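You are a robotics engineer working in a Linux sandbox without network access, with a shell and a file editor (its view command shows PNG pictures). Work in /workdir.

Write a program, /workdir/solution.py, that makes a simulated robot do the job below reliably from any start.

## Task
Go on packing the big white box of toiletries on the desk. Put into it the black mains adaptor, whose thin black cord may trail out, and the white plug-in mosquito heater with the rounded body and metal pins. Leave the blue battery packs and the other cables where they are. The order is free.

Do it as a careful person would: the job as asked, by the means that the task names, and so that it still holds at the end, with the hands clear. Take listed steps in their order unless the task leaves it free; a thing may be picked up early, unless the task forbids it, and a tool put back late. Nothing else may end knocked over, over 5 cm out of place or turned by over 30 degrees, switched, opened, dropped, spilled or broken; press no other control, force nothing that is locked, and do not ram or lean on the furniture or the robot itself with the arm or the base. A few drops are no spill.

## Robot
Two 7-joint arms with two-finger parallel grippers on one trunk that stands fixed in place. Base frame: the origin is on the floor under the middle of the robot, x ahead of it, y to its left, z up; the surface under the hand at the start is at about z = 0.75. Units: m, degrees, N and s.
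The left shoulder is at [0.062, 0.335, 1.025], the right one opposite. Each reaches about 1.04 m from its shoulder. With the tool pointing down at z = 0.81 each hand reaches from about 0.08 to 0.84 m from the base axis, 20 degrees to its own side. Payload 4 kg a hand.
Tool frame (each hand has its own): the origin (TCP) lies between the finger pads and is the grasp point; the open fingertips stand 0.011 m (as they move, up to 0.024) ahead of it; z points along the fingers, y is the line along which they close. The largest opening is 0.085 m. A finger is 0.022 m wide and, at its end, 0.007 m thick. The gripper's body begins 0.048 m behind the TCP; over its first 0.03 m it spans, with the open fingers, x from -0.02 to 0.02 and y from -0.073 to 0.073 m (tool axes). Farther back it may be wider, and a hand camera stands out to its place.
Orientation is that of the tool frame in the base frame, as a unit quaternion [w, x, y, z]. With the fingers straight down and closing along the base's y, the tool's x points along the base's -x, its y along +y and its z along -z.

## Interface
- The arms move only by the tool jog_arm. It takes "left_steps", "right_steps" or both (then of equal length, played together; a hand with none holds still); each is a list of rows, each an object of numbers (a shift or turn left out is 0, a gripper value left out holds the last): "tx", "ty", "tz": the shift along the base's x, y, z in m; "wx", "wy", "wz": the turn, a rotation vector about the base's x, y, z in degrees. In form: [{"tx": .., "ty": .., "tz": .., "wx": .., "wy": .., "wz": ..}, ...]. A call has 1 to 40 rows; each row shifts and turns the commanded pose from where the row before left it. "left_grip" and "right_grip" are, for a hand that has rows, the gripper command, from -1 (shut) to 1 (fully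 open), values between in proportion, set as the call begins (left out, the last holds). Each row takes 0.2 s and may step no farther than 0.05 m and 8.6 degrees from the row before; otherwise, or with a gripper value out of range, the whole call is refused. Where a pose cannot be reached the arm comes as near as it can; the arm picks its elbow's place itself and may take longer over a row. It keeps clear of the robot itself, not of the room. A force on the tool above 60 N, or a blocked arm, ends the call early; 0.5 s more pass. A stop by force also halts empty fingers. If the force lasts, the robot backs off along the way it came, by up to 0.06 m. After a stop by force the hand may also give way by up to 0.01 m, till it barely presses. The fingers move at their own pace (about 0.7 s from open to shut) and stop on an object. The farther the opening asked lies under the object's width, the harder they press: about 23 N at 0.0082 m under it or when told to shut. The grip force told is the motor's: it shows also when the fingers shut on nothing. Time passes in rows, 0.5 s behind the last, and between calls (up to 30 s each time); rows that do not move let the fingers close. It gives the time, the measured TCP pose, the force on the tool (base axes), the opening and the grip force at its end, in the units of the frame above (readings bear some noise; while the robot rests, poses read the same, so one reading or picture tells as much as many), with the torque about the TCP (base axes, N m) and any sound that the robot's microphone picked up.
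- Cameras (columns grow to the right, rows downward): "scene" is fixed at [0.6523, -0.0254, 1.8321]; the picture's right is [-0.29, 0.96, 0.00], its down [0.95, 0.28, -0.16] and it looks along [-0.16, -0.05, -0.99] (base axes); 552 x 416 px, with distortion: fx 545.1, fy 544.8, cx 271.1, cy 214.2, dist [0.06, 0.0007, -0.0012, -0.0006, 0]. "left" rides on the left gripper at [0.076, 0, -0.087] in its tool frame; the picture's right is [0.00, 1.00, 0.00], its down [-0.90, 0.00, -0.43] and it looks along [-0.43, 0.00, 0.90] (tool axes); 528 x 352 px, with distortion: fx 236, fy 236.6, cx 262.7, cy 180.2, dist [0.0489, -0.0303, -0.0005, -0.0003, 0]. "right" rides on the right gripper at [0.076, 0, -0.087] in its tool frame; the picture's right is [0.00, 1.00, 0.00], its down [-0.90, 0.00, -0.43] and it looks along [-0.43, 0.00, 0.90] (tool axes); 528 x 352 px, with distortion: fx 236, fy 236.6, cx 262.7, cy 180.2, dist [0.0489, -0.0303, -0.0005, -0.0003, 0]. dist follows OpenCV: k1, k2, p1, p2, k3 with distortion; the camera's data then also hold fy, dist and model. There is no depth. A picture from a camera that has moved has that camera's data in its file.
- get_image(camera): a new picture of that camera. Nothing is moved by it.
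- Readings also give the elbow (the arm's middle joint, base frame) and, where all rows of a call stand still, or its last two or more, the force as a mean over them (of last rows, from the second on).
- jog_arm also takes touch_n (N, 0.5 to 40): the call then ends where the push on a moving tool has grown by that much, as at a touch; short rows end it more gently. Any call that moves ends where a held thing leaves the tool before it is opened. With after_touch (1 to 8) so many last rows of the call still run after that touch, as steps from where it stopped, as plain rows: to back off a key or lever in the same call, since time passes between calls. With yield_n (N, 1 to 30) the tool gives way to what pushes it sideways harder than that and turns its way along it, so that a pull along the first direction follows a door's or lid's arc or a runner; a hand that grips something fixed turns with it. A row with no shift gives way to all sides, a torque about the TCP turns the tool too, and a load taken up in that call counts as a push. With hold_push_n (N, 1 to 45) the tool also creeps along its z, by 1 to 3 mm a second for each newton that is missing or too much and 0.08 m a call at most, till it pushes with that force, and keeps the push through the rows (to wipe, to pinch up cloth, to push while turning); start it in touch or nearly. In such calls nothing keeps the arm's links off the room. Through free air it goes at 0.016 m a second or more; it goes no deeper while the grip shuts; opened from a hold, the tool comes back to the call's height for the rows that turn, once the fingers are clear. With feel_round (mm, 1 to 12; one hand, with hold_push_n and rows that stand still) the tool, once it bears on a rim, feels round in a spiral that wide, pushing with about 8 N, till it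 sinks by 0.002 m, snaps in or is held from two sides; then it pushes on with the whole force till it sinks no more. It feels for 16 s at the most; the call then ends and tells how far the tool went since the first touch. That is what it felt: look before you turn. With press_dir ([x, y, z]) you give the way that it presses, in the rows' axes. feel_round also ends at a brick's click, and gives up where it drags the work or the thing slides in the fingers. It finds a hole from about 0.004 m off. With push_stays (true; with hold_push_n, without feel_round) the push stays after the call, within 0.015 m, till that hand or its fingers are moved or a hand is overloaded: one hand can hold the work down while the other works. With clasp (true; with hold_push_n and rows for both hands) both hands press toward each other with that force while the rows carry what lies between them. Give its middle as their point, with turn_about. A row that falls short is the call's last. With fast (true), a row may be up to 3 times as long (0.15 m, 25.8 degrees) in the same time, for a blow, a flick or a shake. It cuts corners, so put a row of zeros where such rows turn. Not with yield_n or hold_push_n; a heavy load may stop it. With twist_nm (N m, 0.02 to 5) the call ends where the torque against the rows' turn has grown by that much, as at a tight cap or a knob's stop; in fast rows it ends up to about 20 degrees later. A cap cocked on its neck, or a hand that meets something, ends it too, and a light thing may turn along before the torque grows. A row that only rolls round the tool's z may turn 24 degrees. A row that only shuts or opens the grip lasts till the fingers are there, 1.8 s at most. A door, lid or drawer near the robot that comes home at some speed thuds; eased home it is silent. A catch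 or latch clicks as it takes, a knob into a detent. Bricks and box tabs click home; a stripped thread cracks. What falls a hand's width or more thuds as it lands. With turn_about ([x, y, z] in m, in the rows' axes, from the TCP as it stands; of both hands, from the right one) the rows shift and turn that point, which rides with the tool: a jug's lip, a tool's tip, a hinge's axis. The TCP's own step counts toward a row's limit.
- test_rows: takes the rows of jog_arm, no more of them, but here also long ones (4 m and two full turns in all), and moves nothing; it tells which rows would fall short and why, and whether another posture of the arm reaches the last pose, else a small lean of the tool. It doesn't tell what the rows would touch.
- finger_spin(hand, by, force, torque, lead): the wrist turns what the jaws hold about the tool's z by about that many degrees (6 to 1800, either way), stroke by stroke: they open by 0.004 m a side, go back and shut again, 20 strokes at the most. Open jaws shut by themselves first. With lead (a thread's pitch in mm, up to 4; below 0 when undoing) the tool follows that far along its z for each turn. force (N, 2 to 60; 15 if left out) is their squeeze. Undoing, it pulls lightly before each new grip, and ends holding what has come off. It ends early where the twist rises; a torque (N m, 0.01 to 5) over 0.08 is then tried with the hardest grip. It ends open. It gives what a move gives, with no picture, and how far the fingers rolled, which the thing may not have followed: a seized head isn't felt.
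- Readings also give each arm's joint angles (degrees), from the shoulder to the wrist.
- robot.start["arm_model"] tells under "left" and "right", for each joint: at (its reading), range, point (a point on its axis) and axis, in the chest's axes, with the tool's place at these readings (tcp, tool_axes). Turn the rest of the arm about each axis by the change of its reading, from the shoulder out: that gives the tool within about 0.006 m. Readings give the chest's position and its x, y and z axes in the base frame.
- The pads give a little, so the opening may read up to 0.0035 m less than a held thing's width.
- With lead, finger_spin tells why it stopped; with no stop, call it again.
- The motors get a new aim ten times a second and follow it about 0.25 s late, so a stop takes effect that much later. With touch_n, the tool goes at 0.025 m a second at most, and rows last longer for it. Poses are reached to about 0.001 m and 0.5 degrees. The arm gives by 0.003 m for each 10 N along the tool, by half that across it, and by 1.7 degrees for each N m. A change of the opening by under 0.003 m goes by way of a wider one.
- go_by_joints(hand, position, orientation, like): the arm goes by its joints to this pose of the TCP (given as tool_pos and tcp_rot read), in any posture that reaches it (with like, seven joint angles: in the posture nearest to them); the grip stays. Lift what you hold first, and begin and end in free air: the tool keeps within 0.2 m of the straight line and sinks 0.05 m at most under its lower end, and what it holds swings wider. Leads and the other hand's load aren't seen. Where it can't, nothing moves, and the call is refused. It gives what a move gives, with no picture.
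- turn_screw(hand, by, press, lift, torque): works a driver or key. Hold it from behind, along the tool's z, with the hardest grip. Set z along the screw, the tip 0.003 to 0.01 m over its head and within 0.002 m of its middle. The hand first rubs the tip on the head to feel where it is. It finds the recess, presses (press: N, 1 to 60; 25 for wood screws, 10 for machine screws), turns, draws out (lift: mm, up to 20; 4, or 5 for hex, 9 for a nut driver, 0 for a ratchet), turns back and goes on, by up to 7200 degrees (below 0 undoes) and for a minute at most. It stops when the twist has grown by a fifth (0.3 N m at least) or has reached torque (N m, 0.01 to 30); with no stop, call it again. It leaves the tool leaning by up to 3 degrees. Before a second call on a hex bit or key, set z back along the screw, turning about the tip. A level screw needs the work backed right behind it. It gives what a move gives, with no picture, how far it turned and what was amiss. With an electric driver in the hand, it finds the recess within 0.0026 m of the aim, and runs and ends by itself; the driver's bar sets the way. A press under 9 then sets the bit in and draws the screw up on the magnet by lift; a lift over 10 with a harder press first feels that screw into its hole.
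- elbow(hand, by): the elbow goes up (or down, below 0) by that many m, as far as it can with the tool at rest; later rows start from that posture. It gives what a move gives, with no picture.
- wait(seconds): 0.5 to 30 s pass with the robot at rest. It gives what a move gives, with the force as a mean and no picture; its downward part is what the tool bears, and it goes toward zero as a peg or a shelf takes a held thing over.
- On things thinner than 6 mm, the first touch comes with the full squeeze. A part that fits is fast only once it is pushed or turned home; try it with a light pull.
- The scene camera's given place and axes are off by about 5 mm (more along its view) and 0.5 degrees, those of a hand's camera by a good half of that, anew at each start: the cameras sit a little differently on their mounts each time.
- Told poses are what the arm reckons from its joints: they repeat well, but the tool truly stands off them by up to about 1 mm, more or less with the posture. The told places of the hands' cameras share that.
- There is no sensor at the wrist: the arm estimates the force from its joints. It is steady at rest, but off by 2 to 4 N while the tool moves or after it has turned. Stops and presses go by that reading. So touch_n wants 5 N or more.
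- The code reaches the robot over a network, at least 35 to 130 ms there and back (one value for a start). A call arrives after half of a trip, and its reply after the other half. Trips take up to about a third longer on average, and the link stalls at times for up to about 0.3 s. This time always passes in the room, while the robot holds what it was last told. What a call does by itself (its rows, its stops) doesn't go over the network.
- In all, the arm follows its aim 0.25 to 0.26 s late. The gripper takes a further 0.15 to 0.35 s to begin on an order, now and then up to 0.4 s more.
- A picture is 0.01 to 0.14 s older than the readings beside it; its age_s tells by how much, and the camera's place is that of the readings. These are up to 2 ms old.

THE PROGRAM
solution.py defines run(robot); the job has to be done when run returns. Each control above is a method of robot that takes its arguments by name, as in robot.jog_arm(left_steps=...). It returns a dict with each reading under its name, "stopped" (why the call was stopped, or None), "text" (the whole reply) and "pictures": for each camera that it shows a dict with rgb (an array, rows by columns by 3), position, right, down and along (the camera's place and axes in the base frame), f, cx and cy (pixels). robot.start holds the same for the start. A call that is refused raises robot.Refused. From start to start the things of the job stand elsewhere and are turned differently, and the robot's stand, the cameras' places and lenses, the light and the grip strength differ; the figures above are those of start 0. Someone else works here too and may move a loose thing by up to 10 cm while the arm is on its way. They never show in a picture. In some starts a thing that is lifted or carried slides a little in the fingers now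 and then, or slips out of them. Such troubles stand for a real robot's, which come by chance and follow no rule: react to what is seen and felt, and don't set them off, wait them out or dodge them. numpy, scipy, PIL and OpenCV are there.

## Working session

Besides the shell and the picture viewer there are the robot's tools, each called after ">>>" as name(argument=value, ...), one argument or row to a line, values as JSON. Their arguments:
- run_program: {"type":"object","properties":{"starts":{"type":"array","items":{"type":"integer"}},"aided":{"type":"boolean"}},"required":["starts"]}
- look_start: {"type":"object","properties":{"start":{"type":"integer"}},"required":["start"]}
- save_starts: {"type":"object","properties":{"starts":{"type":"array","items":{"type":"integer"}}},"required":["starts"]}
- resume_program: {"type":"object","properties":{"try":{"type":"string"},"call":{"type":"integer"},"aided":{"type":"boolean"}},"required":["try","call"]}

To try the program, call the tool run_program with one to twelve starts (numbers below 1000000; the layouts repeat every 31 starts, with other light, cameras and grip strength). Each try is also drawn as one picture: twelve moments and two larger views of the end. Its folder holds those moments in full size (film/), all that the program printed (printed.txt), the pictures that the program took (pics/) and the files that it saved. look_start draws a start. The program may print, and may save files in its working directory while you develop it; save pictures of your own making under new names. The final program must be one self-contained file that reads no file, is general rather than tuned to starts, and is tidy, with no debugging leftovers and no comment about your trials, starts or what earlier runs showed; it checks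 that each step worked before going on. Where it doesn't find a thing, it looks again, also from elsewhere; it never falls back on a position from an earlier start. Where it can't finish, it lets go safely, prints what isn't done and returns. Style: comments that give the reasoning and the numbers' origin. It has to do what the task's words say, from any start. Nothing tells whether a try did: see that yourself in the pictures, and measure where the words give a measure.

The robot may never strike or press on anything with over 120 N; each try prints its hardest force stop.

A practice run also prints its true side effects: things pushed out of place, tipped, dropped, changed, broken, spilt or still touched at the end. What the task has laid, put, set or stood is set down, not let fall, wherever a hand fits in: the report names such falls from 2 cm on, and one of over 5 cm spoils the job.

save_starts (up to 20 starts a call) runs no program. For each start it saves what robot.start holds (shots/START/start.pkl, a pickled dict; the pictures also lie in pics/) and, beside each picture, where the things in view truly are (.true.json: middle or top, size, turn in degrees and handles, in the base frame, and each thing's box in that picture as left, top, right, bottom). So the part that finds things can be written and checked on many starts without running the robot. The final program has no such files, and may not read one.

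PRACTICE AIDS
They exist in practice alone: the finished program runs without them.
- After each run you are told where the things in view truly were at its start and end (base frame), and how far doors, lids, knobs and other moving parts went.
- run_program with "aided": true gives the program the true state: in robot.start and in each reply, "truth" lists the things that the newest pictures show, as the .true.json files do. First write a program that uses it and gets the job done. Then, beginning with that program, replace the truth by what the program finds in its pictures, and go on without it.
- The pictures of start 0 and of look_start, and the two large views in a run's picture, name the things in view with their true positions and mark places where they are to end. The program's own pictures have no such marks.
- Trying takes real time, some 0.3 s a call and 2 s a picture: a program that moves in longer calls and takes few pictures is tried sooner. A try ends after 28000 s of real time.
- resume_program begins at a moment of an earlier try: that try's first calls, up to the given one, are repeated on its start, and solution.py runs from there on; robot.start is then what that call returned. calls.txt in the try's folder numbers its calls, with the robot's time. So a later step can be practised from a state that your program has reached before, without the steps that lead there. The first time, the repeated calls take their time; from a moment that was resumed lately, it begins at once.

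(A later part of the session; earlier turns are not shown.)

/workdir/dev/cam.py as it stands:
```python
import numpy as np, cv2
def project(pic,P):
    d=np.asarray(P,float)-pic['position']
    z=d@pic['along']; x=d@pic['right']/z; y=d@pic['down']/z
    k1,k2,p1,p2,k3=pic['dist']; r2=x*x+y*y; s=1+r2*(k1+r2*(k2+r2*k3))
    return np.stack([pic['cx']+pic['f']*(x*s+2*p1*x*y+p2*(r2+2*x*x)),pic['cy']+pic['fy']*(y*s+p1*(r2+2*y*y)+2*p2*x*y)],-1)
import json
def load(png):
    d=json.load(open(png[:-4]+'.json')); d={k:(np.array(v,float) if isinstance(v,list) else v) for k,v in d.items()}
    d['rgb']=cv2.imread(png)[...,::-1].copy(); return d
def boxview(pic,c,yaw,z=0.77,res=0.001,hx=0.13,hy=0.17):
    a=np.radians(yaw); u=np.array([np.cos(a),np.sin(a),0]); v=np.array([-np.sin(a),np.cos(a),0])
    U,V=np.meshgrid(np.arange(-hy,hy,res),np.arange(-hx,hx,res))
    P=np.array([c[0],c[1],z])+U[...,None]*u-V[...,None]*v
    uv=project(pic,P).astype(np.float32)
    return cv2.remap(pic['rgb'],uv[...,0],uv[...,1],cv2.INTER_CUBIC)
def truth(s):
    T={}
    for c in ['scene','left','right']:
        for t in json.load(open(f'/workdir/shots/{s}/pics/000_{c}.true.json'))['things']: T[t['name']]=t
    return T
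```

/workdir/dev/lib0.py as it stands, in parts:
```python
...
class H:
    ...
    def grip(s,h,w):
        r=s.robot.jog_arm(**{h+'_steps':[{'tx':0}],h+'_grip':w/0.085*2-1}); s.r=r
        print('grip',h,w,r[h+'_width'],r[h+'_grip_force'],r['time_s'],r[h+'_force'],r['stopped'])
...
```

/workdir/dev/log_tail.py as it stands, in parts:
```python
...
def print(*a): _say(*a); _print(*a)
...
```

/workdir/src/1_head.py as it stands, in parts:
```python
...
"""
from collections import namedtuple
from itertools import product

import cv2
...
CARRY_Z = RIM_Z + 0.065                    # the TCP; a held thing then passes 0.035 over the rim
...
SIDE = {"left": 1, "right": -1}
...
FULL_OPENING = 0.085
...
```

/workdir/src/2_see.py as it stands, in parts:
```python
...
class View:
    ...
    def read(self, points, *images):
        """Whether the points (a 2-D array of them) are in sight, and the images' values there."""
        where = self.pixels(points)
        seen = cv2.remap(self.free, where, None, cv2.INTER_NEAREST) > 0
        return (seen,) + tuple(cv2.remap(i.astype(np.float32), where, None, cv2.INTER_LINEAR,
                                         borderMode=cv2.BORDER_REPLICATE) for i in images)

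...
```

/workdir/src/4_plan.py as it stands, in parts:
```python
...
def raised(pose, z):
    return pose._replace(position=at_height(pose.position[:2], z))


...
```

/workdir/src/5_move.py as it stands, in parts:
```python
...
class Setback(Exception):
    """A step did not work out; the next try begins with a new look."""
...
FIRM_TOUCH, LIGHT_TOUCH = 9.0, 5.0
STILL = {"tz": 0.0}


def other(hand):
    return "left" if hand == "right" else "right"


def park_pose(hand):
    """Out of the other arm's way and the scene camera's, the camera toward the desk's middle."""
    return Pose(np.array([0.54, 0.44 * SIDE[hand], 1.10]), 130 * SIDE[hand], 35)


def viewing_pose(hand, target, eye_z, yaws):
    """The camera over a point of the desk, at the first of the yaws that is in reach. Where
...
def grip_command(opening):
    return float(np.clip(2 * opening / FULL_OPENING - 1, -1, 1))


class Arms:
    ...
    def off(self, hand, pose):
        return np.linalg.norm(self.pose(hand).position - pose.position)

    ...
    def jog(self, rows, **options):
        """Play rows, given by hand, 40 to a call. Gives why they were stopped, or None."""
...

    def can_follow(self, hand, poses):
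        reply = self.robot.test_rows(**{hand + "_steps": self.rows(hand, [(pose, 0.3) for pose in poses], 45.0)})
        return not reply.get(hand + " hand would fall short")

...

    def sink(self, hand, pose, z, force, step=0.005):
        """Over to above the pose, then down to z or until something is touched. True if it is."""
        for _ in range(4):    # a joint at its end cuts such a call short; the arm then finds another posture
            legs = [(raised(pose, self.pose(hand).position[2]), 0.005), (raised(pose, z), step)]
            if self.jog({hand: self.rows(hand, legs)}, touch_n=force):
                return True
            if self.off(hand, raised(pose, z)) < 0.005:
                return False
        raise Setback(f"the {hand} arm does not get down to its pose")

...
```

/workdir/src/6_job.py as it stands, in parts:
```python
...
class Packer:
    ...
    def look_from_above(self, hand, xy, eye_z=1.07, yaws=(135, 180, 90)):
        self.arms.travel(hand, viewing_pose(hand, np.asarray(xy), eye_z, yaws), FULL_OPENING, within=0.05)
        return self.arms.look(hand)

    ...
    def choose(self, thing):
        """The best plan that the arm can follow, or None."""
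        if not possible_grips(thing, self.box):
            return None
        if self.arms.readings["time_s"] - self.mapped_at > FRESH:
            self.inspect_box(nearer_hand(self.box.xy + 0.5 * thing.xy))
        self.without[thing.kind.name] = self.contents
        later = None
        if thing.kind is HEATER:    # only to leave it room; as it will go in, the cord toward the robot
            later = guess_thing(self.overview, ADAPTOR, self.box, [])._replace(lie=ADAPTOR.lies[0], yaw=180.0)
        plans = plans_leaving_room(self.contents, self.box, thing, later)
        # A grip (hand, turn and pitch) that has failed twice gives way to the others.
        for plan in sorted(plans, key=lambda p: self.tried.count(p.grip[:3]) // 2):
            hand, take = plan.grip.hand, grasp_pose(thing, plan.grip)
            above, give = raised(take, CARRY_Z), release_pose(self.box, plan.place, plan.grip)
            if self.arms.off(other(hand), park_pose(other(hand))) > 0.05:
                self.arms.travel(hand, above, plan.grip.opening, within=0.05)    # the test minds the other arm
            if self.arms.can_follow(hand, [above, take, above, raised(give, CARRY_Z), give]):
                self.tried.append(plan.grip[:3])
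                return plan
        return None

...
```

```bash
cd /workdir && cat > dev/fk.py <<'E'
import pickle,numpy as np
from scipy.spatial.transform import Rotation as R
from scipy.optimize import least_squares
s=pickle.load(open('shots/0/start.pkl','rb'))
def fk(hand,q):
    m=s['arm_model'][hand]; P=np.array(m['point']+[m['tcp']],float); A=np.array(m['axis'],float); T=np.array(m['tool_axes'],float)
    for i in range(7):
        r=R.from_rotvec(A[i]/np.linalg.norm(A[i])*np.radians(q[i]-m['at'][i])).as_matrix()
        P[i+1:]=(P[i+1:]-P[i])@r.T+P[i]; A[i+1:]=A[i+1:]@r.T; T=T@r.T
    return P+[0,0,1.025],T
if __name__=='__main__':
    goal=np.array([-30,19,5,84,-38,78,94.]); Pg,Tg=fk('left',goal); print(Pg[-1])
    for q0 in ([98.5,-42.4,92,85.9,16,68,50.6],[140,-22,160,84,-30,78,90],[170,-20,170,84,-40,80,100],[100,-60,80,86,40,75,30],[-171.9,-37.2,-99,82.9,-67.7,107,115.6],[-150,-30,-120,83,-60,95,110],[-175,-22,-140,83,-55,90,105],[165,-19,-170,84,-45,80,100]):
        q0=np.array(q0,float)
        def res(q):
            P,T=fk('left',q); return np.hstack([(P[-1]-Pg[-1])*100,(T-Tg).ravel()*10,(q[0]-q0[0])*0.05])
        q=least_squares(res,q0).x
        path=np.array([fk('left',q+(goal-q)*t)[0] for t in np.linspace(0,1,41)])
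        print(q.round(),'tcp range',path[:,7].min(0).round(2),path[:,7].max(0).round(2),'wrist ymax %.2f ymin %.2f elbow ymax %.2f'%(path[:,5,1].max(),path[:,5,1].min(),path[:,3,1].max()))
E
python3 dev/fk.py; ls runs/025_start1013/pics; python3 - <<'E'
import json,glob
for f in sorted(glob.glob('/workdir/runs/025_start1013/pics/*left.json')): print(f, open(f).read()[:400])
E
```

```text
[0.54070162 0.43211009 1.10035059]
[ 99. -43.  92.  86.  15.  68.  51.] tcp range [0.46 0.38 1.1 ] [0.54 0.45 1.27] wrist ymax 0.58 ymin 0.44 elbow ymax 0.60
[140. -19. 175.  84. -35.  78.  94.] tcp range [0.51 0.4  1.1 ] [0.54 0.44 1.25] wrist ymax 0.58 ymin 0.49 elbow ymax 0.41
[170. -23. 219.  83. -49.  88. 104.] tcp range [0.5  0.41 1.1 ] [0.54 0.46 1.27] wrist ymax 0.62 ymin 0.50 elbow ymax 0.40
[100. -48.  85.  85.  24.  71.  44.] tcp range [0.44 0.38 1.1 ] [0.54 0.45 1.27] wrist ymax 0.58 ymin 0.43 elbow ymax 0.63
[-172.  -38.  -99.   82.  -69.  109.  116.] tcp range [0.45 0.36 1.1 ] [0.54 0.44 1.3 ] wrist ymax 0.59 ymin 0.46 elbow ymax 0.40
[-170.  -44.  -88.   83.  -75.  116.  118.] tcp range [0.44 0.35 1.1 ] [0.54 0.45 1.31] wrist ymax 0.59 ymin 0.44 elbow ymax 0.40
[-175.  -32. -110.   82.  -62.  101.  112.] tcp range [0.46 0.37 1.1 ] [0.54 0.44 1.29] wrist ymax 0.59 ymin 0.47 elbow ymax 0.41
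[ 165.  -21. -149.   83.  -46.   86.  103.] tcp range [-0.37 -0.11  1.1 ] [0.55 0.79 1.26] wrist ymax 0.71 ymin 0.00 elbow ymax 0.40
000_left.json
000_left.png
000_right.json
000_right.png
000_scene.json
000_scene.png
002_scene.json
002_scene.png
003_left.json
003_left.png
004_right.json
004_right.png
/workdir/runs/025_start1013/pics/000_left.json {"position": [0.2711, 0.1453, 1.2767], "right": [0.0007, 1.0, 0.0014], "down": [0.9027, -0.0013, 0.4304], "along": [0.4304, 0.0009, -0.9027], "f": 236.0, "cx": 262.7, "cy": 180.2, "fy": 236.6, "dist": [0.0489, -0.0303, -0.0005, -0.0003, 0], "model": "radial", "age_s": 0.021}
/workdir/runs/025_start1013/pics/003_left.json {"position": [0.5481, 0.4301, 1.2148], "right": [-0.7684, -0.64, 0.0012], "down": [-0.6316, 0.7582, -0.1621], "along": [0.1028, -0.1254, -0.9868], "f": 236.0, "cx": 262.7, "cy": 180.2, "fy": 236.6, "dist": [0.0489, -0.0303, -0.0005, -0.0003, 0], "model": "radial", "age_s": 0.031}
```

```bash
cd /workdir && cp -r src dev/src_v23 && python3 - <<'E'
import re
p='src/1_head.py'; s=open(p).read()
s=s.replace("from collections import namedtuple\n","from collections import namedtuple\nfrom contextlib import suppress\n")
open(p,'w').write(s)

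p='src/5_move.py'; s=open(p).read()
s=s.replace('''STILL = {"tz": 0.0}
''','''STILL = {"tz": 0.0}
PARKED_JOINTS = [-30, 19, 5, 84, -38, 78, 94]    # the parking pose by the arm model, alike for both arms
''')
s=s.replace('''    """Out of the other arm's way and the scene camera's, the camera toward the desk's middle."""''',
'''    """Out of the other arm's way and the scene camera's, the camera toward the desk's middle,
    and so far ahead that the upper arm does not stand upright."""''')
old=s[s.index('    def can_follow'):s.index('    def sink')]
new='''    def glide(self, rows, **options):
        """Play rows through free air, where nothing is meant to stop them."""
        if self.jog(rows, **options):
            raise Setback(f"an arm was stopped: {self.readings['stopped']}")

    def can_follow(self, hand, poses):
        reply = self.robot.test_rows(**{hand + "_steps": self.rows(hand, [(pose, 0.3) for pose in poses], 45.0)})
        return not reply.get(hand + " hand would fall short")

    def rise(self, hand):
        """Straight up to above the rim, slowly over the first 0.02."""
        pose = self.pose(hand)
        if pose.position[2] < CARRY_Z - 0.01:
            legs = [(raised(pose, min(pose.position[2] + 0.02, CARRY_Z)), 0.008), (raised(pose, CARRY_Z), 0.03)]
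            self.glide({hand: self.rows(hand, legs)})

    def unwind(self, hand):
        """An upper arm that has passed the upright is in its mirrored posture (second joint below
        zero), where the first joint soon comes to its end. At the parking pose there is room to
        swing it back; if that is refused, the arm works on as it is."""
        if self.readings[hand + "_joint angles"][1] < 0:
            self.glide({hand: self.rows(hand, [(park_pose(hand), 0.045)])})
            if self.off(hand, park_pose(hand)) < 0.05:
                with suppress(self.robot.Refused):
                    self.readings = self.robot.go_by_joints(hand=hand, position=self.readings[hand + "_tool_pos"],
                                                            orientation=self.readings[hand + "_tcp_rot"], like=PARKED_JOINTS)

    def approach(self, hand, pose, opening=None, within=0.006):
        """Through the free air above the rim, while the other arm makes way. True if the hand gets
        there. The last row stands still, so that the arm is at rest for a picture."""
        for side in SIDE:
            self.rise(side)
        options = {} if opening is None else {hand + "_grip": grip_command(opening)}
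        for attempt in range(3):
            if attempt == 2:
                self.unwind(hand)
            rows = {hand: self.rows(hand, [(pose, 0.045)]) + [STILL]}
            if self.off(other(hand), park_pose(other(hand))) > 0.05:
                rows[other(hand)] = self.rows(other(hand), [(park_pose(other(hand)), 0.045)])
            self.glide(rows, **options)
            if self.off(hand, pose) < within:
                return True
        return False

    def travel(self, hand, pose, opening=None, within=0.006):
        if not self.approach(hand, pose, opening, within):
            raise Setback(f"the {hand} arm does not get to its pose")

    def park(self):
        for hand in SIDE:
            if self.off(hand, park_pose(hand)) > 0.05:
                self.travel(hand, park_pose(hand), within=0.05)
            self.unwind(hand)

'''
s=s.replace(old,new)
open(p,'w').write(s)

p='src/6_job.py'; s=open(p).read()
s=s.replace('''        self.arms.travel(hand, viewing_pose(hand, np.asarray(xy), eye_z, yaws), FULL_OPENING, within=0.05)
''','''        """The camera's view is wide, so a look from short of the pose serves too."""
        self.arms.approach(hand, viewing_pose(hand, np.asarray(xy), eye_z, yaws), FULL_OPENING, within=0.05)
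''')
s=s.replace('''        # A grip (hand, turn and pitch) that has failed twice gives way to the others.
''','''        self.arms.park()    # the test of a plan minds the other arm, and the posture that it starts from
        # A grip (hand, turn and pitch) that has failed twice gives way to the others.
''')
s=s.replace('''            if self.arms.off(other(hand), park_pose(other(hand))) > 0.05:
                self.arms.travel(hand, above, plan.grip.opening, within=0.05)    # the test minds the other arm
''','')
open(p,'w').write(s)
E
sed -n '/def choose/,/return None$/p' src/6_job.py; sed -n '/def choose/,/def slide_clear/p' src/6_job.py; ./build.sh dev
```

```text
    def choose(self, thing):
        """The best plan that the arm can follow, or None."""
        if not possible_grips(thing, self.box):
            return None
    def choose(self, thing):
        """The best plan that the arm can follow, or None."""
        if not possible_grips(thing, self.box):
            return None
        if self.arms.readings["time_s"] - self.mapped_at > FRESH:
            self.inspect_box(nearer_hand(self.box.xy + 0.5 * thing.xy))
        self.without[thing.kind.name] = self.contents
        later = None
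        if thing.kind is HEATER:    # only to leave it room; as it will go in, the cord toward the robot
            later = guess_thing(self.overview, ADAPTOR, self.box, [])._replace(lie=ADAPTOR.lies[0], yaw=180.0)
        plans = plans_leaving_room(self.contents, self.box, thing, later)
        self.arms.park()    # the test of a plan minds the other arm, and the posture that it starts from
        # A grip (hand, turn and pitch) that has failed twice gives way to the others.
        for plan in sorted(plans, key=lambda p: self.tried.count(p.grip[:3]) // 2):
            hand, take = plan.grip.hand, grasp_pose(thing, plan.grip)
            above, give = raised(take, CARRY_Z), release_pose(self.box, plan.place, plan.grip)
            if self.arms.can_follow(hand, [above, take, above, raised(give, CARRY_Z), give]):
                self.tried.append(plan.grip[:3])
                return plan
        return None

    def slide_clear(self, thing):
1232 solution.py
```

>>> run_program(
  starts=[4991,4993,4996,4999,5002,5005,5008,5010,5012,5014,5016,5019],
)

```text
start 4991: the program ran to its end; ended at 284 s after 189 calls; force stops 0; side effects: none; picture: runs/027_start4991/film.png
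truly, at the start (base frame, m): black mains adaptor middle [0.514, -0.144, 0.765], turned -92.0 degrees; big white box middle [0.723, -0.129, 0.812], turned 79.0 degrees; white plug-in mosquito heater middle [0.53, 0.158, 0.764], turned -90.0 degrees; black cord of the mains adaptor middle [0.424, -0.147, 0.756]; barrel plug of the mains adaptor middle [0.512, -0.353, 0.754], turned -169.0 degrees; white carton of cotton buds middle [0.631, -0.212, 0.765], turned 79.0 degrees; white carton of thread middle [0.632, -0.246, 0.762], turned 80.0 degrees; small yellow pack of plasters middle [0.627, -0.109, 0.759], turned 77.0 degrees
truly, at the end (base frame, m): black mains adaptor middle [0.774, -0.16, 0.784], turned 87.0 degrees; big white box middle [0.72, -0.125, 0.812], turned 80.0 degrees; white plug-in mosquito heater middle [0.754, -0.1, 0.767], turned 85.0 degrees; black cord of the mains adaptor middle [0.615, -0.197, 0.793]; barrel plug of the mains adaptor middle [0.51, -0.241, 0.755], turned 168.0 degrees; white carton of thread middle [0.632, -0.243, 0.762], turned 82.0 degrees; white carton of cotton buds middle [0.631, -0.207, 0.765], turned 81.0 degrees; flat white carton of floss middle [0.704, -0.254, 0.758], turned 79.0 degrees; white usb charger middle [0.717, -0.217, 0.766], turned 165.0 degrees; thick white supply flex middle [0.664, 0.662, 0.738]; white carton of cotton pads middle [0.768, -0.266, 0.762], turned 76.0 degrees
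The mosquito heater lies in the box.
The mains adaptor lies in the box.
rest True after 162 s dark [np.True_]
rest True after 5 s dark [np.True_]

start 4993: the program ran to its end; ended at 111 s after 61 calls; force stops 0; side effects: none; picture: runs/027_start4993/film.png
truly, at the start (base frame, m): black mains adaptor middle [0.514, -0.144, 0.765], turned -92.0 degrees; big white box middle [0.745, 0.031, 0.812], turned -84.0 degrees; white plug-in mosquito heater middle [0.53, 0.158, 0.764], turned -90.0 degrees; black cord of the mains adaptor middle [0.424, -0.147, 0.756]; cap of the body lotion tube middle [0.658, -0.063, 0.767], turned -83.0 degrees; barrel plug of the mains adaptor middle [0.512, -0.353, 0.754], turned -169.0 degrees; white tube of body lotion middle [0.71, -0.056, 0.76], turned -83.0 degrees
truly, at the end (base frame, m): black mains adaptor middle [0.788, 0.083, 0.788], turned 11.0 degrees; big white box middle [0.745, 0.031, 0.812], turned -84.0 degrees; white plug-in mosquito heater middle [0.752, -0.049, 0.776], turned 97.0 degrees; thick white supply flex middle [0.664, 0.662, 0.738]
The mosquito heater lies in the box.
The mains adaptor lies in the box.
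rest True after 3 s dark [np.True_]

start 4996: the program ran to its end; ended at 130 s after 63 calls; force stops 0; side effects: none; picture: runs/027_start4996/film.png
truly, at the start (base frame, m): black mains adaptor middle [0.564, -0.094, 0.765], turned -92.0 degrees; big white box middle [0.772, 0.017, 0.812], turned -96.0 degrees; white plug-in mosquito heater middle [0.58, 0.208, 0.764], turned -90.0 degrees; black cord of the mains adaptor middle [0.474, -0.097, 0.756]; barrel plug of the mains adaptor middle [0.562, -0.303, 0.754], turned -169.0 degrees; white carton of cotton pads middle [0.714, 0.157, 0.762], turned -95.0 degrees; white tube of shampoo middle [0.702, 0.102, 0.782], turned 169.0 degrees
truly, at the end (base frame, m): black mains adaptor middle [0.807, 0.053, 0.773], turned -96.0 degrees; big white box middle [0.773, 0.023, 0.812], turned -96.0 degrees; white plug-in mosquito heater middle [0.767, -0.051, 0.775], turned 87.0 degrees
The mosquito heater lies in the box.
The mains adaptor lies in the box.
rest True after 3 s dark [np.True_]

start 4999: the program ran to its end; ended at 105 s after 60 calls; force stops 0; side effects: none; picture: runs/027_start4999/film.png
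truly, at the start (base frame, m): black mains adaptor middle [0.514, -0.194, 0.765], turned -92.0 degrees; big white box middle [0.754, -0.089, 0.812], turned 97.0 degrees; white plug-in mosquito heater middle [0.53, 0.108, 0.764], turned -90.0 degrees; black cord of the mains adaptor middle [0.424, -0.197, 0.756]; barrel plug of the mains adaptor middle [0.512, -0.403, 0.754], turned -169.0 degrees; white carton of cotton buds middle [0.692, -0.198, 0.765], turned 97.0 degrees
truly, at the end (base frame, m): black mains adaptor middle [0.806, -0.069, 0.796], turned -144.0 degrees; big white box middle [0.754, -0.089, 0.812], turned 97.0 degrees; white plug-in mosquito heater middle [0.802, -0.057, 0.767], turned -151.0 degrees; barrel plug of the mains adaptor middle [0.631, -0.147, 0.833], turned 120.0 degrees; thick white supply flex middle [0.664, 0.612, 0.738]; white carton of thread middle [0.704, -0.23, 0.762], turned 97.0 degrees; white carton of cotton buds middle [0.692, -0.198, 0.765], turned 97.0 degrees
The mosquito heater lies in the box.
The mains adaptor lies in the box.
rest True after 3 s dark [np.True_]

start 5002: the program ran to its end; ended at 128 s after 69 calls; force stops 0; side effects: none; picture: runs/027_start5002/film.png
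truly, at the start (base frame, m): black mains adaptor middle [0.564, -0.144, 0.765], turned -92.0 degrees; big white box middle [0.753, 0.053, 0.812], turned -91.0 degrees; white plug-in mosquito heater middle [0.58, 0.158, 0.764], turned -90.0 degrees; black cord of the mains adaptor middle [0.474, -0.147, 0.756]
truly, at the end (base frame, m): black mains adaptor middle [0.781, 0.119, 0.79], turned -82.0 degrees; big white box middle [0.753, 0.053, 0.812], turned -91.0 degrees; white plug-in mosquito heater middle [0.726, -0.041, 0.782], turned 89.0 degrees; black cord of the mains adaptor middle [0.675, 0.123, 0.823]; white carton of cotton pads middle [0.684, 0.187, 0.762], turned -91.0 degrees
The mosquito heater lies in the box.
The mains adaptor lies in the box.
rest True after 3 s dark [np.True_]

start 5005: the program ran to its end; ended at 130 s after 73 calls; force stops 0; side effects: none; picture: runs/027_start5005/film.png
truly, at the start (base frame, m): black mains adaptor middle [0.514, -0.194, 0.765], turned -92.0 degrees; big white box middle [0.714, 0.094, 0.813], turned -84.0 degrees; white plug-in mosquito heater middle [0.53, 0.108, 0.764], turned -90.0 degrees; black cord of the mains adaptor middle [0.424, -0.197, 0.756]
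truly, at the end (base frame, m): black mains adaptor middle [0.755, 0.148, 0.789], turned 95.0 degrees; big white box middle [0.713, 0.099, 0.816], turned -84.0 degrees; white plug-in mosquito heater middle [0.712, 0.05, 0.771], turned 96.0 degrees; black cord of the mains adaptor middle [0.611, 0.193, 0.826]; barrel plug of the mains adaptor middle [0.587, 0.261, 0.77], turned -51.0 degrees; white carton of cotton pads middle [0.629, 0.224, 0.763], turned -84.0 degrees; thick white supply flex middle [0.664, 0.612, 0.738]; flat white carton of floss middle [0.694, 0.231, 0.758], turned -84.0 degrees; white usb charger middle [0.693, 0.194, 0.767], turned 95.0 degrees
The mosquito heater lies in the box.
The mains adaptor lies in the box.
rest True after 9 s dark [np.True_]

start 5008: the program ran to its end; ended at 107 s after 60 calls; force stops 0; side effects: none; picture: runs/027_start5008/film.png
truly, at the start (base frame, m): black mains adaptor middle [0.564, -0.144, 0.765], turned -92.0 degrees; big white box middle [0.781, -0.028, 0.812], turned 73.0 degrees; white plug-in mosquito heater middle [0.58, 0.158, 0.764], turned -90.0 degrees; black cord of the mains adaptor middle [0.474, -0.147, 0.756]; barrel plug of the mains adaptor middle [0.562, -0.353, 0.754], turned -169.0 degrees; white carton of thread middle [0.679, -0.137, 0.762], turned 73.0 degrees; white carton of cotton buds middle [0.681, -0.103, 0.765], turned 73.0 degrees; cap of the toner bottle middle [0.709, 0.078, 0.765], turned -105.0 degrees
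truly, at the end (base frame, m): black mains adaptor middle [0.789, -0.096, 0.788], turned -106.0 degrees; big white box middle [0.781, -0.028, 0.812], turned 73.0 degrees; white plug-in mosquito heater middle [0.85, 0.043, 0.783], turned -161.0 degrees; red switch of the socket block middle [0.38, 0.705, 0.778], turned to -12.0 degrees (shut -12.0, open 12.0)
truly, parts that move: red switch of the socket block turns from -12 (shut) to 12 (open) degrees: -12 at the start, -12 to -12 on the way, -12 at the end
The mosquito heater lies in the box.
The mains adaptor lies in the box.
rest True after 3 s dark [np.True_]

start 5010: the program ran to its end; ended at 119 s after 69 calls; force stops 0; side effects: none; picture: runs/027_start5010/film.png
truly, at the start (base frame, m): black mains adaptor middle [0.514, -0.194, 0.765], turned -92.0 degrees; big white box middle [0.715, -0.004, 0.812], turned -90.0 degrees; white plug-in mosquito heater middle [0.53, 0.108, 0.764], turned -90.0 degrees; black cord of the mains adaptor middle [0.424, -0.197, 0.756]; white carton of cotton pads middle [0.645, 0.13, 0.762], turned -90.0 degrees
truly, at the end (base frame, m): black mains adaptor middle [0.729, -0.055, 0.772], turned 24.0 degrees; big white box middle [0.714, -0.004, 0.812], turned -90.0 degrees; white plug-in mosquito heater middle [0.759, 0.052, 0.784], turned -101.0 degrees; thick white supply flex middle [0.664, 0.612, 0.738]; barrel plug of the mains adaptor middle [0.552, -0.197, 0.754], turned -1.0 degrees; red switch of the socket block middle [0.33, 0.655, 0.778], turned to -12.0 degrees (shut -12.0, open 12.0)
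truly, parts that move: red switch of the socket block turns from -12 (shut) to 12 (open) degrees: -12 at the start, -12 to -12 on the way, -12 at the end
The mosquito heater lies in the box.
The mains adaptor lies in the box.
rest True after 3 s dark [np.True_]

start 5012: the program ran to its end; ended at 103 s after 59 calls; force stops 0; side effects: none; picture: runs/027_start5012/film.png
truly, at the start (base frame, m): black mains adaptor middle [0.514, -0.144, 0.765], turned -92.0 degrees; big white box middle [0.706, -0.042, 0.812], turned 91.0 degrees; white plug-in mosquito heater middle [0.53, 0.158, 0.764], turned -90.0 degrees; black cord of the mains adaptor middle [0.424, -0.147, 0.756]; cap of the toner bottle middle [0.606, 0.038, 0.765], turned -89.0 degrees; brown bottle of toner middle [0.638, 0.038, 0.765], turned -89.0 degrees; barrel plug of the mains adaptor middle [0.512, -0.353, 0.754], turned -169.0 degrees; brown bottle of hair oil middle [0.632, 0.003, 0.765], turned 90.0 degrees; white carton of cotton buds middle [0.633, -0.143, 0.765], turned 91.0 degrees; white carton of thread middle [0.641, -0.177, 0.762], turned 91.0 degrees; small yellow pack of plasters middle [0.608, -0.041, 0.759], turned 89.0 degrees
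truly, at the end (base frame, m): black mains adaptor middle [0.762, -0.111, 0.787], turned 77.0 degrees; big white box middle [0.706, -0.042, 0.812], turned 91.0 degrees; white plug-in mosquito heater middle [0.682, -0.143, 0.792], turned -101.0 degrees; barrel plug of the mains adaptor middle [0.579, -0.124, 0.809], turned 61.0 degrees; white carton of thread middle [0.641, -0.177, 0.762], turned 91.0 degrees; thick white supply flex middle [0.664, 0.662, 0.738]
The mosquito heater lies in the box.
The mains adaptor lies in the box.
rest True after 3 s dark [np.True_]

start 5014: the program ran to its end; ended at 263 s after 178 calls; force stops 0; side effects: none; picture: runs/027_start5014/film.png
truly, at the start (base frame, m): black mains adaptor middle [0.514, -0.144, 0.765], turned -92.0 degrees; big white box middle [0.723, -0.031, 0.812], turned -84.0 degrees; white plug-in mosquito heater middle [0.53, 0.158, 0.764], turned -90.0 degrees; black cord of the mains adaptor middle [0.424, -0.147, 0.756]; barrel plug of the mains adaptor middle [0.512, -0.353, 0.754], turned -169.0 degrees; white carton of cotton pads middle [0.639, 0.095, 0.762], turned -84.0 degrees; cap of the body lotion tube middle [0.635, -0.124, 0.767], turned -83.0 degrees
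truly, at the end (base frame, m): black mains adaptor middle [0.71, -0.029, 0.768], turned -82.0 degrees; big white box middle [0.723, -0.031, 0.812], turned -84.0 degrees; white plug-in mosquito heater middle [0.776, -0.132, 0.797], turned -34.0 degrees; pale pouch with a shower cap middle [0.651, -0.166, 0.819]; white tube of shampoo middle [0.635, -0.12, 0.81], turned -164.0 degrees; thick white supply flex middle [0.664, 0.662, 0.738]
The mosquito heater lies in the box.
The mains adaptor lies in the box.
rest False after 160 s dark [np.True_]
Not done: things in the box are still shifting.

start 5016: the program ran to its end; ended at 349 s after 214 calls; force stops 0; side effects: usb charger does not stay where it was left; picture: runs/027_start5016/film.png
truly, at the start (base frame, m): black mains adaptor middle [0.514, -0.094, 0.765], turned -92.0 degrees; big white box middle [0.707, 0.138, 0.812], turned 84.0 degrees; white plug-in mosquito heater middle [0.53, 0.208, 0.764], turned -90.0 degrees; black cord of the mains adaptor middle [0.424, -0.097, 0.756]
truly, at the end (base frame, m): black mains adaptor middle [0.775, 0.052, 0.772], turned 64.0 degrees; big white box middle [0.707, 0.138, 0.812], turned 84.0 degrees; white plug-in mosquito heater middle [0.773, 0.131, 0.767], turned 169.0 degrees; broad white shoe cloth carton middle [0.718, 0.261, 0.762], turned 84.0 degrees
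The mosquito heater lies in the box.
The mains adaptor lies in the box.
rest False after 171 s dark [np.True_]
Not done: things in the box are still shifting.

start 5019: the program ran to its end; ended at 271 s after 177 calls; force stops 0; side effects: comb tipped; picture: runs/027_start5019/film.png
truly, at the start (base frame, m): black mains adaptor middle [0.564, -0.144, 0.765], turned -92.0 degrees; big white box middle [0.787, -0.047, 0.812], turned 94.0 degrees; white plug-in mosquito heater middle [0.58, 0.158, 0.764], turned -90.0 degrees; black cord of the mains adaptor middle [0.474, -0.147, 0.756]; barrel plug of the mains adaptor middle [0.562, -0.353, 0.754], turned -169.0 degrees
truly, at the end (base frame, m): black mains adaptor middle [0.862, -0.023, 0.773], turned -6.0 degrees; big white box middle [0.8, 0.005, 0.816], turned 83.0 degrees; white plug-in mosquito heater middle [0.826, 0.073, 0.776], turned -104.0 degrees
The mosquito heater lies in the box.
The mains adaptor lies in the box.
rest False after 171 s dark [np.True_]
Not done: no hand gets at the box's rim.
```

```bash
cd /workdir; cat dev/boxseq.py; grep -v "pic \|\* box\|ranked\|stirred" runs/027_start5019/log.txt | cut -c1-175 | head -90
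```

```text
# top-down crops of the box from every picture of a run, with the time
import sys,pickle,glob; sys.path.insert(0,'/workdir/dev')
exec(''.join(open(f).read() for f in sorted(glob.glob('/workdir/src/[1-4]_*.py'))))
from cam import boxview
rows=[]
for r in sys.argv[1:]:
    L=pickle.load(open(r+'/log.pkl','rb')); E=pickle.load(open(r+'/events.pkl','rb'))
    b=[e[2] for e in E if e[0]=='measure_box'][0]; ims=[]
    for i,l in enumerate(L):
        p=dict(l['pic']); p={k:(np.array(v) if isinstance(v,list) else v) for k,v in p.items()}
        if l['cam']!='scene' and np.linalg.norm(np.array(p['position'][:2])-b['xy'])>0.16: continue
        im=boxview(p,b['xy'],b['yaw'],0.77,0.001,0.12,0.16)[...,::-1]
        im=np.clip(im*(170/np.percentile(im,80)),0,255).astype(np.uint8).copy()
        cv2.putText(im,'%s #%d %.0fs'%(r.split('start')[-1],i,l['state']['time_s']),(3,14),0,0.5,(0,0,255),2); ims.append(im)
    while len(ims)%6: ims.append(ims[0]*0)
    rows+=[np.hstack(ims[i:i+6]) for i in range(0,len(ims),6)]
cv2.imwrite('dev/a.png',np.vstack(rows))
 * guess_thing Thing(mosquito heater L0 [0.58  0.172] 270 s=0.87)
      5.5 l+19 glide<approach<look_from_above         [0.5567 0.1945 0.9593] y135 p25 w0.0853 g0 F[-2.8, -1.0, 0.5] 
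 * find_thing Thing(mosquito heater L0 [0.581 0.171] -90 s=0.88)
      8.6 l  7 glide<approach<look_from_above         [0.737  0.0122 0.9689] y180 p25 w0.0853 g0 F[-1.1, -0.1, -0.7] 
     10.1 l  3 glide<approach<look_from_above         [ 0.7671 -0.0465  0.9656] y180 p35 w0.0853 g0 F[-3.1, -2.2, -0.8] 
     11.5 l  3 glide<approach<look_from_above         [ 0.7179 -0.1063  0.965 ] y180 p35 w0.0853 g0 F[-2.5, -0.1, -0.7] 
     12.8 l  3 glide<approach<look_from_above         [ 0.7344 -0.0458  0.9696] y180 p25 w0.0853 g0 F[-2.5, -0.8, 0.9] 
 * measure_box Box([ 0.787  -0.0462] 94.7 s=0.87)
 * map_contents Contents
 * guess_thing Thing(mains adaptor L0 [ 0.564 -0.136] 210 s=0.80)
     20.5 l 13 glide<approach<travel                  [0.5398 0.4404 1.1001] y130 p35 w0.0853 g0 F[-1.0, -1.5, -0.5] 
 * can_follow True
 * choose Plan(2.11 Grip(right t0 p40 aside 0.000 open 0.066 c=0.47) Place([ 0.096 -0.033] 135 h=0.018 c=1.64))
     24.4 r 15 glide<approach<travel                  [0.5815 0.1659 0.9406] y-90 p40 w0.0660 g0 F[2.9, -4.2, 0.3] 
 * see_again Thing(mosquito heater L0 [0.582 0.172] -90 s=0.87)
     30.6 r 25 sink<go_down_to<pick_up                [0.5825 0.1658 0.8232] y-90 p40 w0.0663 g0 F[-1.9, -1.7, 0.3] 
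 * see_again Thing(mosquito heater L0 [0.581 0.171] -90 s=0.67)
     33.7 r 11 sink<go_down_to<pick_up                [0.5807 0.165  0.7779] y-90 p41 w0.0660 g0 F[0.7, 0.5, -1.6] 
     35.4 r  1 set_opening<pick_up<try_packing        [0.5807 0.1649 0.7783] y-90 p40 w0.0507 g37 F[0.7, 0.6, -1.7] 
     37.6 r  8 glide<rise<pick_up                     [0.5804 0.1653 0.9396] y-90 p40 w0.0507 g37 F[0.7, 0.1, 0.2] 
 * pick_up [Thing(mosquito heater L0 [0.581 0.171] -90 s=0.67), Plan(2.11 Grip(right t0 p40 aside 0.000 open 0.066 c=0.47) Place([ 0.096 -0.033] 135 h=0.018 c=1.64))]
 * can_follow True
     39.8 r  7 glide<approach<travel                  [0.8076 0.0473 0.9402] y-130 p40 w0.0507 g38 F[-0.4, -0.9, -1.7] 
     46.1 r 27 sink<land<put_in                       [0.811  0.0483 0.8101] y-131 p40 w0.0507 g38 F[-0.3, 0.3, 0.1] 
     48.8 r 18 sink<land<put_in                       [0.8117 0.0491 0.8004] y-131 p41 w0.0507 g38 F[0.3, 0.1, 1.3] stopped in row 10 (right hand): the force on the tool chang
     50.0 r  1 set_opening<let_go<put_in              [0.8111 0.0486 0.8003] y-131 p40 w0.0636 g0 F[1.4, 0.3, 0.7] 
     52.0 r  7 glide<rise<let_go                      [0.8107 0.0484 0.9396] y-131 p40 w0.0636 g0 F[1.3, 0.3, 0.5] 
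 * put_in Place([ 0.096 -0.033] 135 h=0.018 c=1.64)
     54.2 r  8 glide<approach<look_from_above         [ 0.7373 -0.1054  0.9698] y-180 p25 w0.0853 g0 F[-0.7, 0.3, 0.9] 
     55.8 r  3 glide<approach<look_from_above         [ 0.7881 -0.0478  0.9682] y-180 p25 w0.0853 g0 F[-0.5, -0.8, -0.1] 
     57.2 r  3 glide<approach<look_from_above         [0.7368 0.0118 0.9699] y-180 p25 w0.0853 g0 F[0.7, -1.8, -0.5] 
     58.6 r  3 glide<approach<look_from_above         [ 0.7369 -0.0483  0.9687] y-180 p25 w0.0853 g0 F[0.5, 0.5, 0.6] 
 * measure_box Box([ 0.7898 -0.0482] 94.7 s=0.91)
 * map_contents Contents
 * heap_grew True
The mosquito heater lies in the box.
 * guess_thing Thing(mains adaptor L0 [ 0.564 -0.136] 210 s=0.80)
     63.2 r  7 glide<approach<look_from_above         [ 0.5415 -0.158   0.959 ] y-135 p25 w0.0853 g0 F[-0.1, 0.5, 1.4] 
 * find_thing Thing(mains adaptor L0 [ 0.568 -0.134] -148 s=0.90)
     66.8 r  9 glide<approach<travel                  [ 0.5401 -0.4406  1.1   ] y-130 p35 w0.0853 g0 F[0.2, -1.4, 1.4] 
 * can_follow True
 * choose Plan(3.43 Grip(right t0 p25 aside 0.000 open 0.066 c=0.00) Place([-0.06  -0.027] 90 h=0.020 c=3.43))
     69.3 r  9 glide<approach<travel                  [ 0.5467 -0.1473  0.9398] y-148 p25 w0.0663 g0 F[-0.2, -0.7, 0.5] 
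 * see_again Thing(mains adaptor L0 [ 0.568 -0.134] -148 s=0.90)
     75.3 r 25 sink<go_down_to<pick_up                [ 0.5463 -0.1477  0.8246] y-148 p25 w0.0663 g0 F[0.1, -0.4, 1.3] 
 * see_again Thing(mains adaptor L0 [ 0.568 -0.134] -148 s=0.78)
     78.5 r 11 sink<go_down_to<pick_up                [ 0.5462 -0.1469  0.7792] y-148 p25 w0.0663 g0 F[-0.3, 0.4, -1.3] 
     80.4 r  1 set_opening<pick_up<try_packing        [ 0.5466 -0.1477  0.78  ] y-148 p25 w0.0432 g37 F[-0.1, 0.9, -2.4] 
     82.6 r  8 glide<rise<pick_up                     [ 0.5459 -0.1476  0.9392] y-148 p25 w0.0432 g38 F[0.6, 0.9, -3.0] 
 * pick_up [Thing(mains adaptor L0 [ 0.568 -0.134] -148 s=0.78), Plan(3.43 Grip(right t0 p25 aside 0.000 open 0.066 c=0.00) Place([-0.06  -0.027] 90 h=0.020 c=3.43))]
 * can_follow True
     84.8 r  7 glide<approach<travel                  [ 0.7939 -0.1104  0.9406] y-176 p25 w0.0432 g38 F[-0.9, -0.3, -3.9] 
     91.4 r 28 sink<land<put_in                       [ 0.7945 -0.106   0.8121] y-175 p25 w0.0432 g38 F[0.2, -0.6, 2.9] 
     93.5 r 18 sink<land<put_in                       [ 0.7949 -0.1053  0.8079] y-175 p25 w0.0432 g38 F[1.0, 0.5, 1.6] stopped in row 8 (right hand): the force on the tool cha
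     94.7 r  1 set_opening<let_go<put_in              [ 0.7943 -0.1055  0.8074] y-175 p25 w0.0551 g0 F[0.6, 0.8, -1.1] 
     96.9 r  7 glide<rise<let_go                      [ 0.7938 -0.1058  0.9396] y-175 p25 w0.0551 g0 F[1.3, 0.5, -3.2] 
 * put_in Place([-0.06  -0.027] 90 h=0.020 c=3.43)
     99.9 r 11 glide<approach<travel                  [ 0.5401 -0.4396  1.1   ] y-130 p35 w0.0551 g0 F[1.8, 1.8, -1.1] 
 * dark_body_at True
The mains adaptor lies in the box.
Not done: no hand gets at the box's rim.
```

View /workdir/runs/027_start5019/film.png

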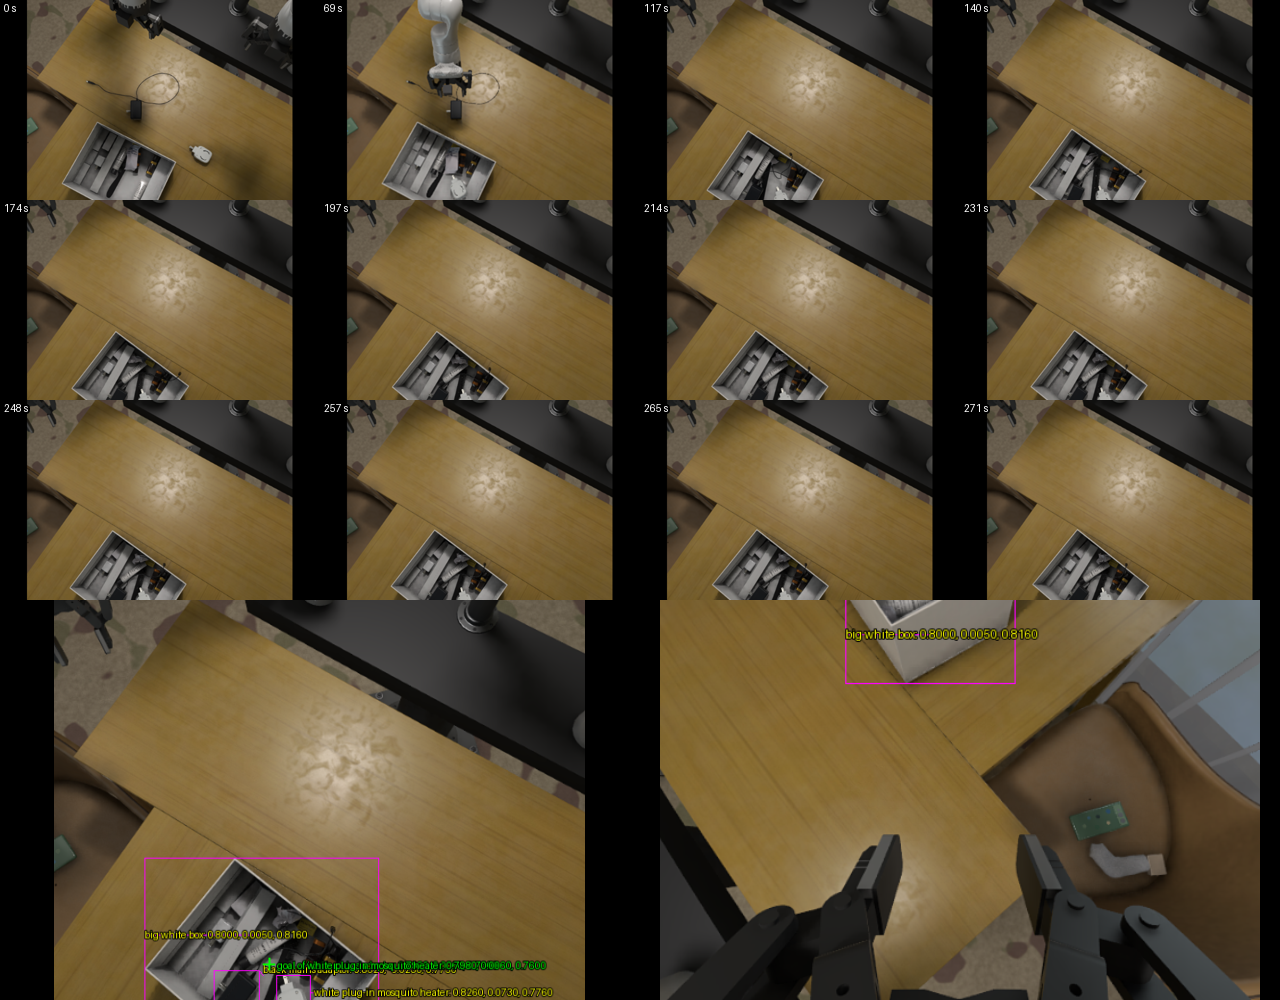

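```bash
cd /workdir && sed -i 's/    for i,l in enumerate(L):/    last=-9\n    for i,l in enumerate(L):\n        if l["state"]["time_s"]-last<float(__import__("os").environ.get("DT",0)): continue/; s/        im=boxview(p/        last=l["state"]["time_s"]\n        im=boxview(p/' dev/boxseq.py && DT=7 python3 dev/boxseq.py runs/027_start5019
```

```text
(no output)
```

View /workdir/dev/a.png

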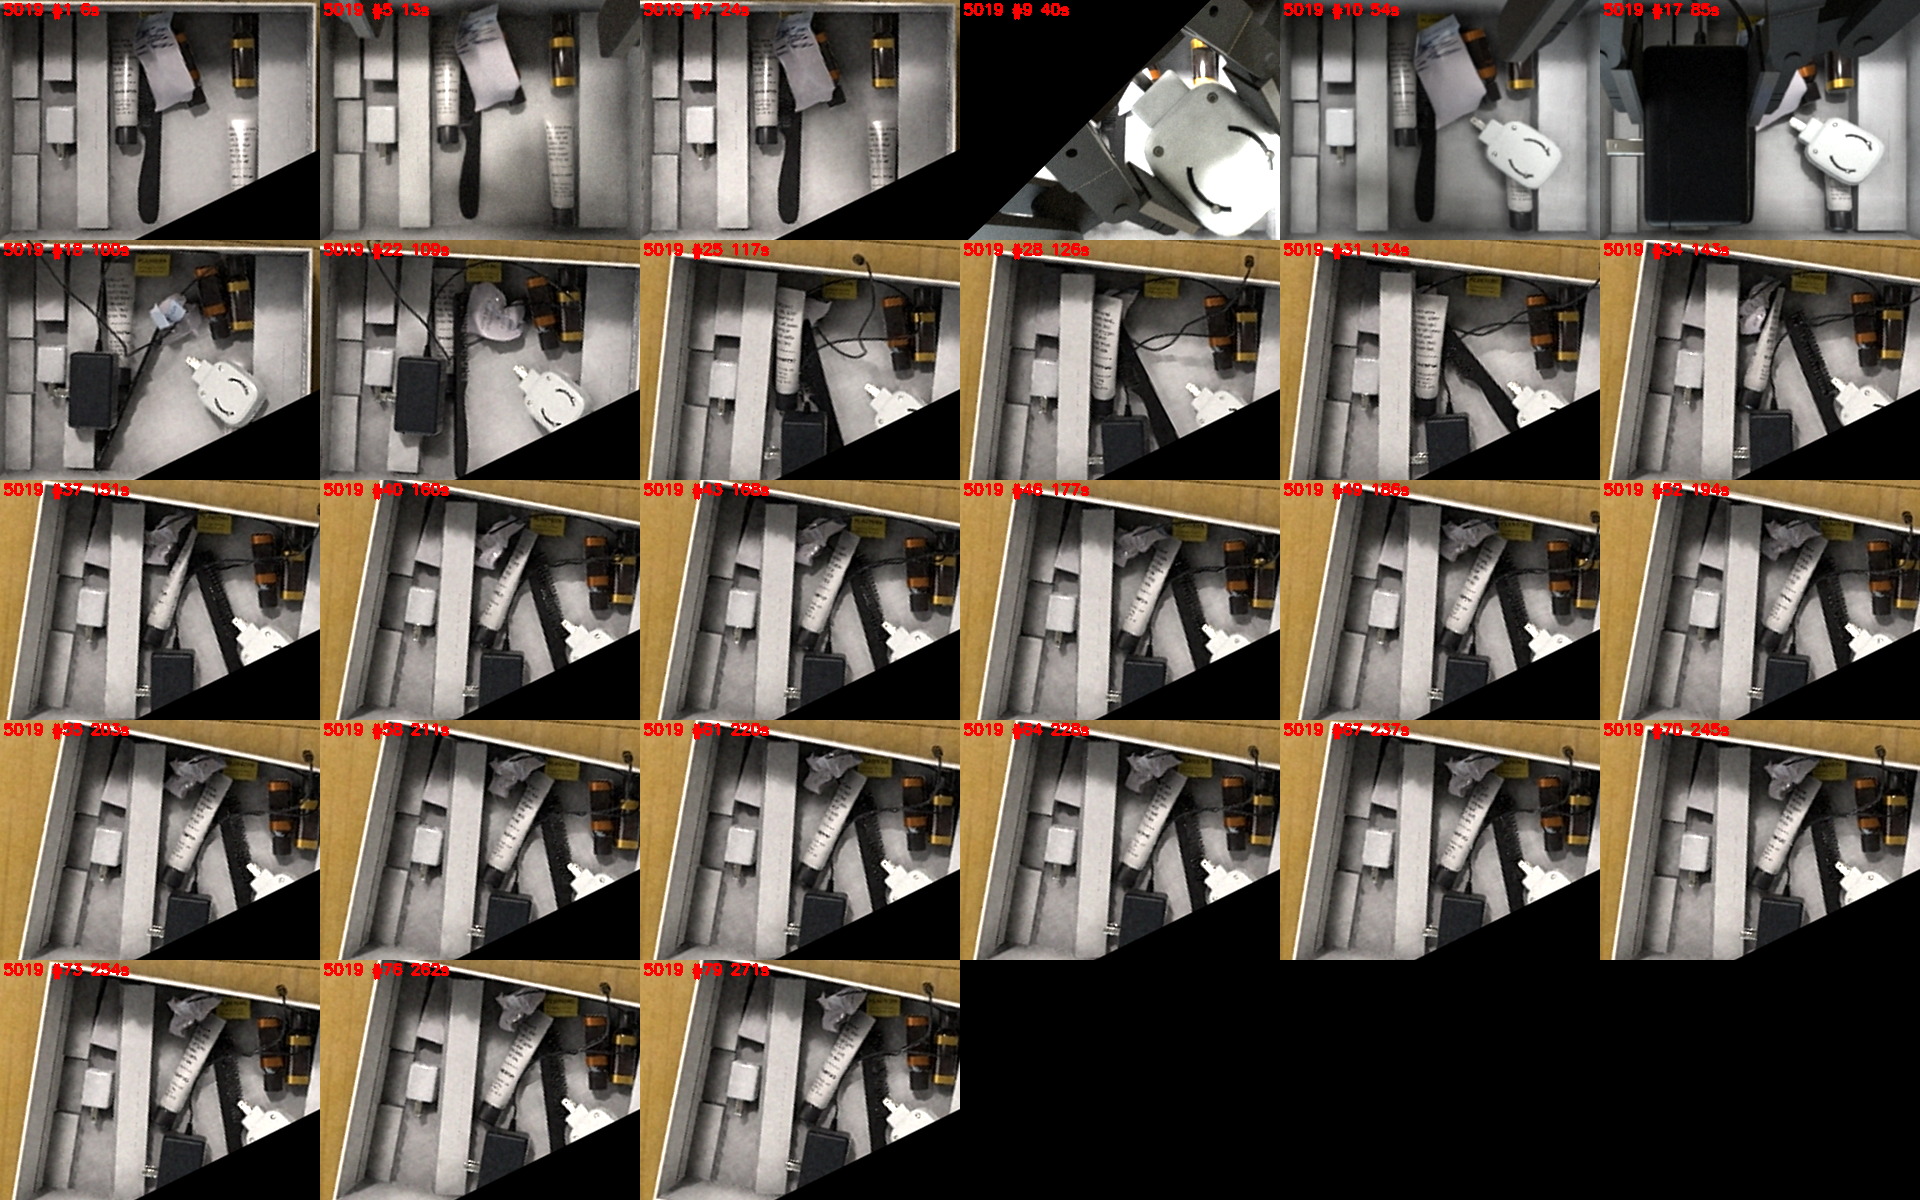

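```bash
cd /workdir && sed -i 's/        if l\["state"\]\["time_s"\]-last/        if l["state"]["time_s"]>float(__import__("os").environ.get("TM",1e9)): break\n        if l["state"]["time_s"]-last/' dev/boxseq.py && DT=3.5 TM=135 python3 dev/boxseq.py runs/027_start5014 runs/027_start5016 runs/027_start4991
```

```text
(no output)
```

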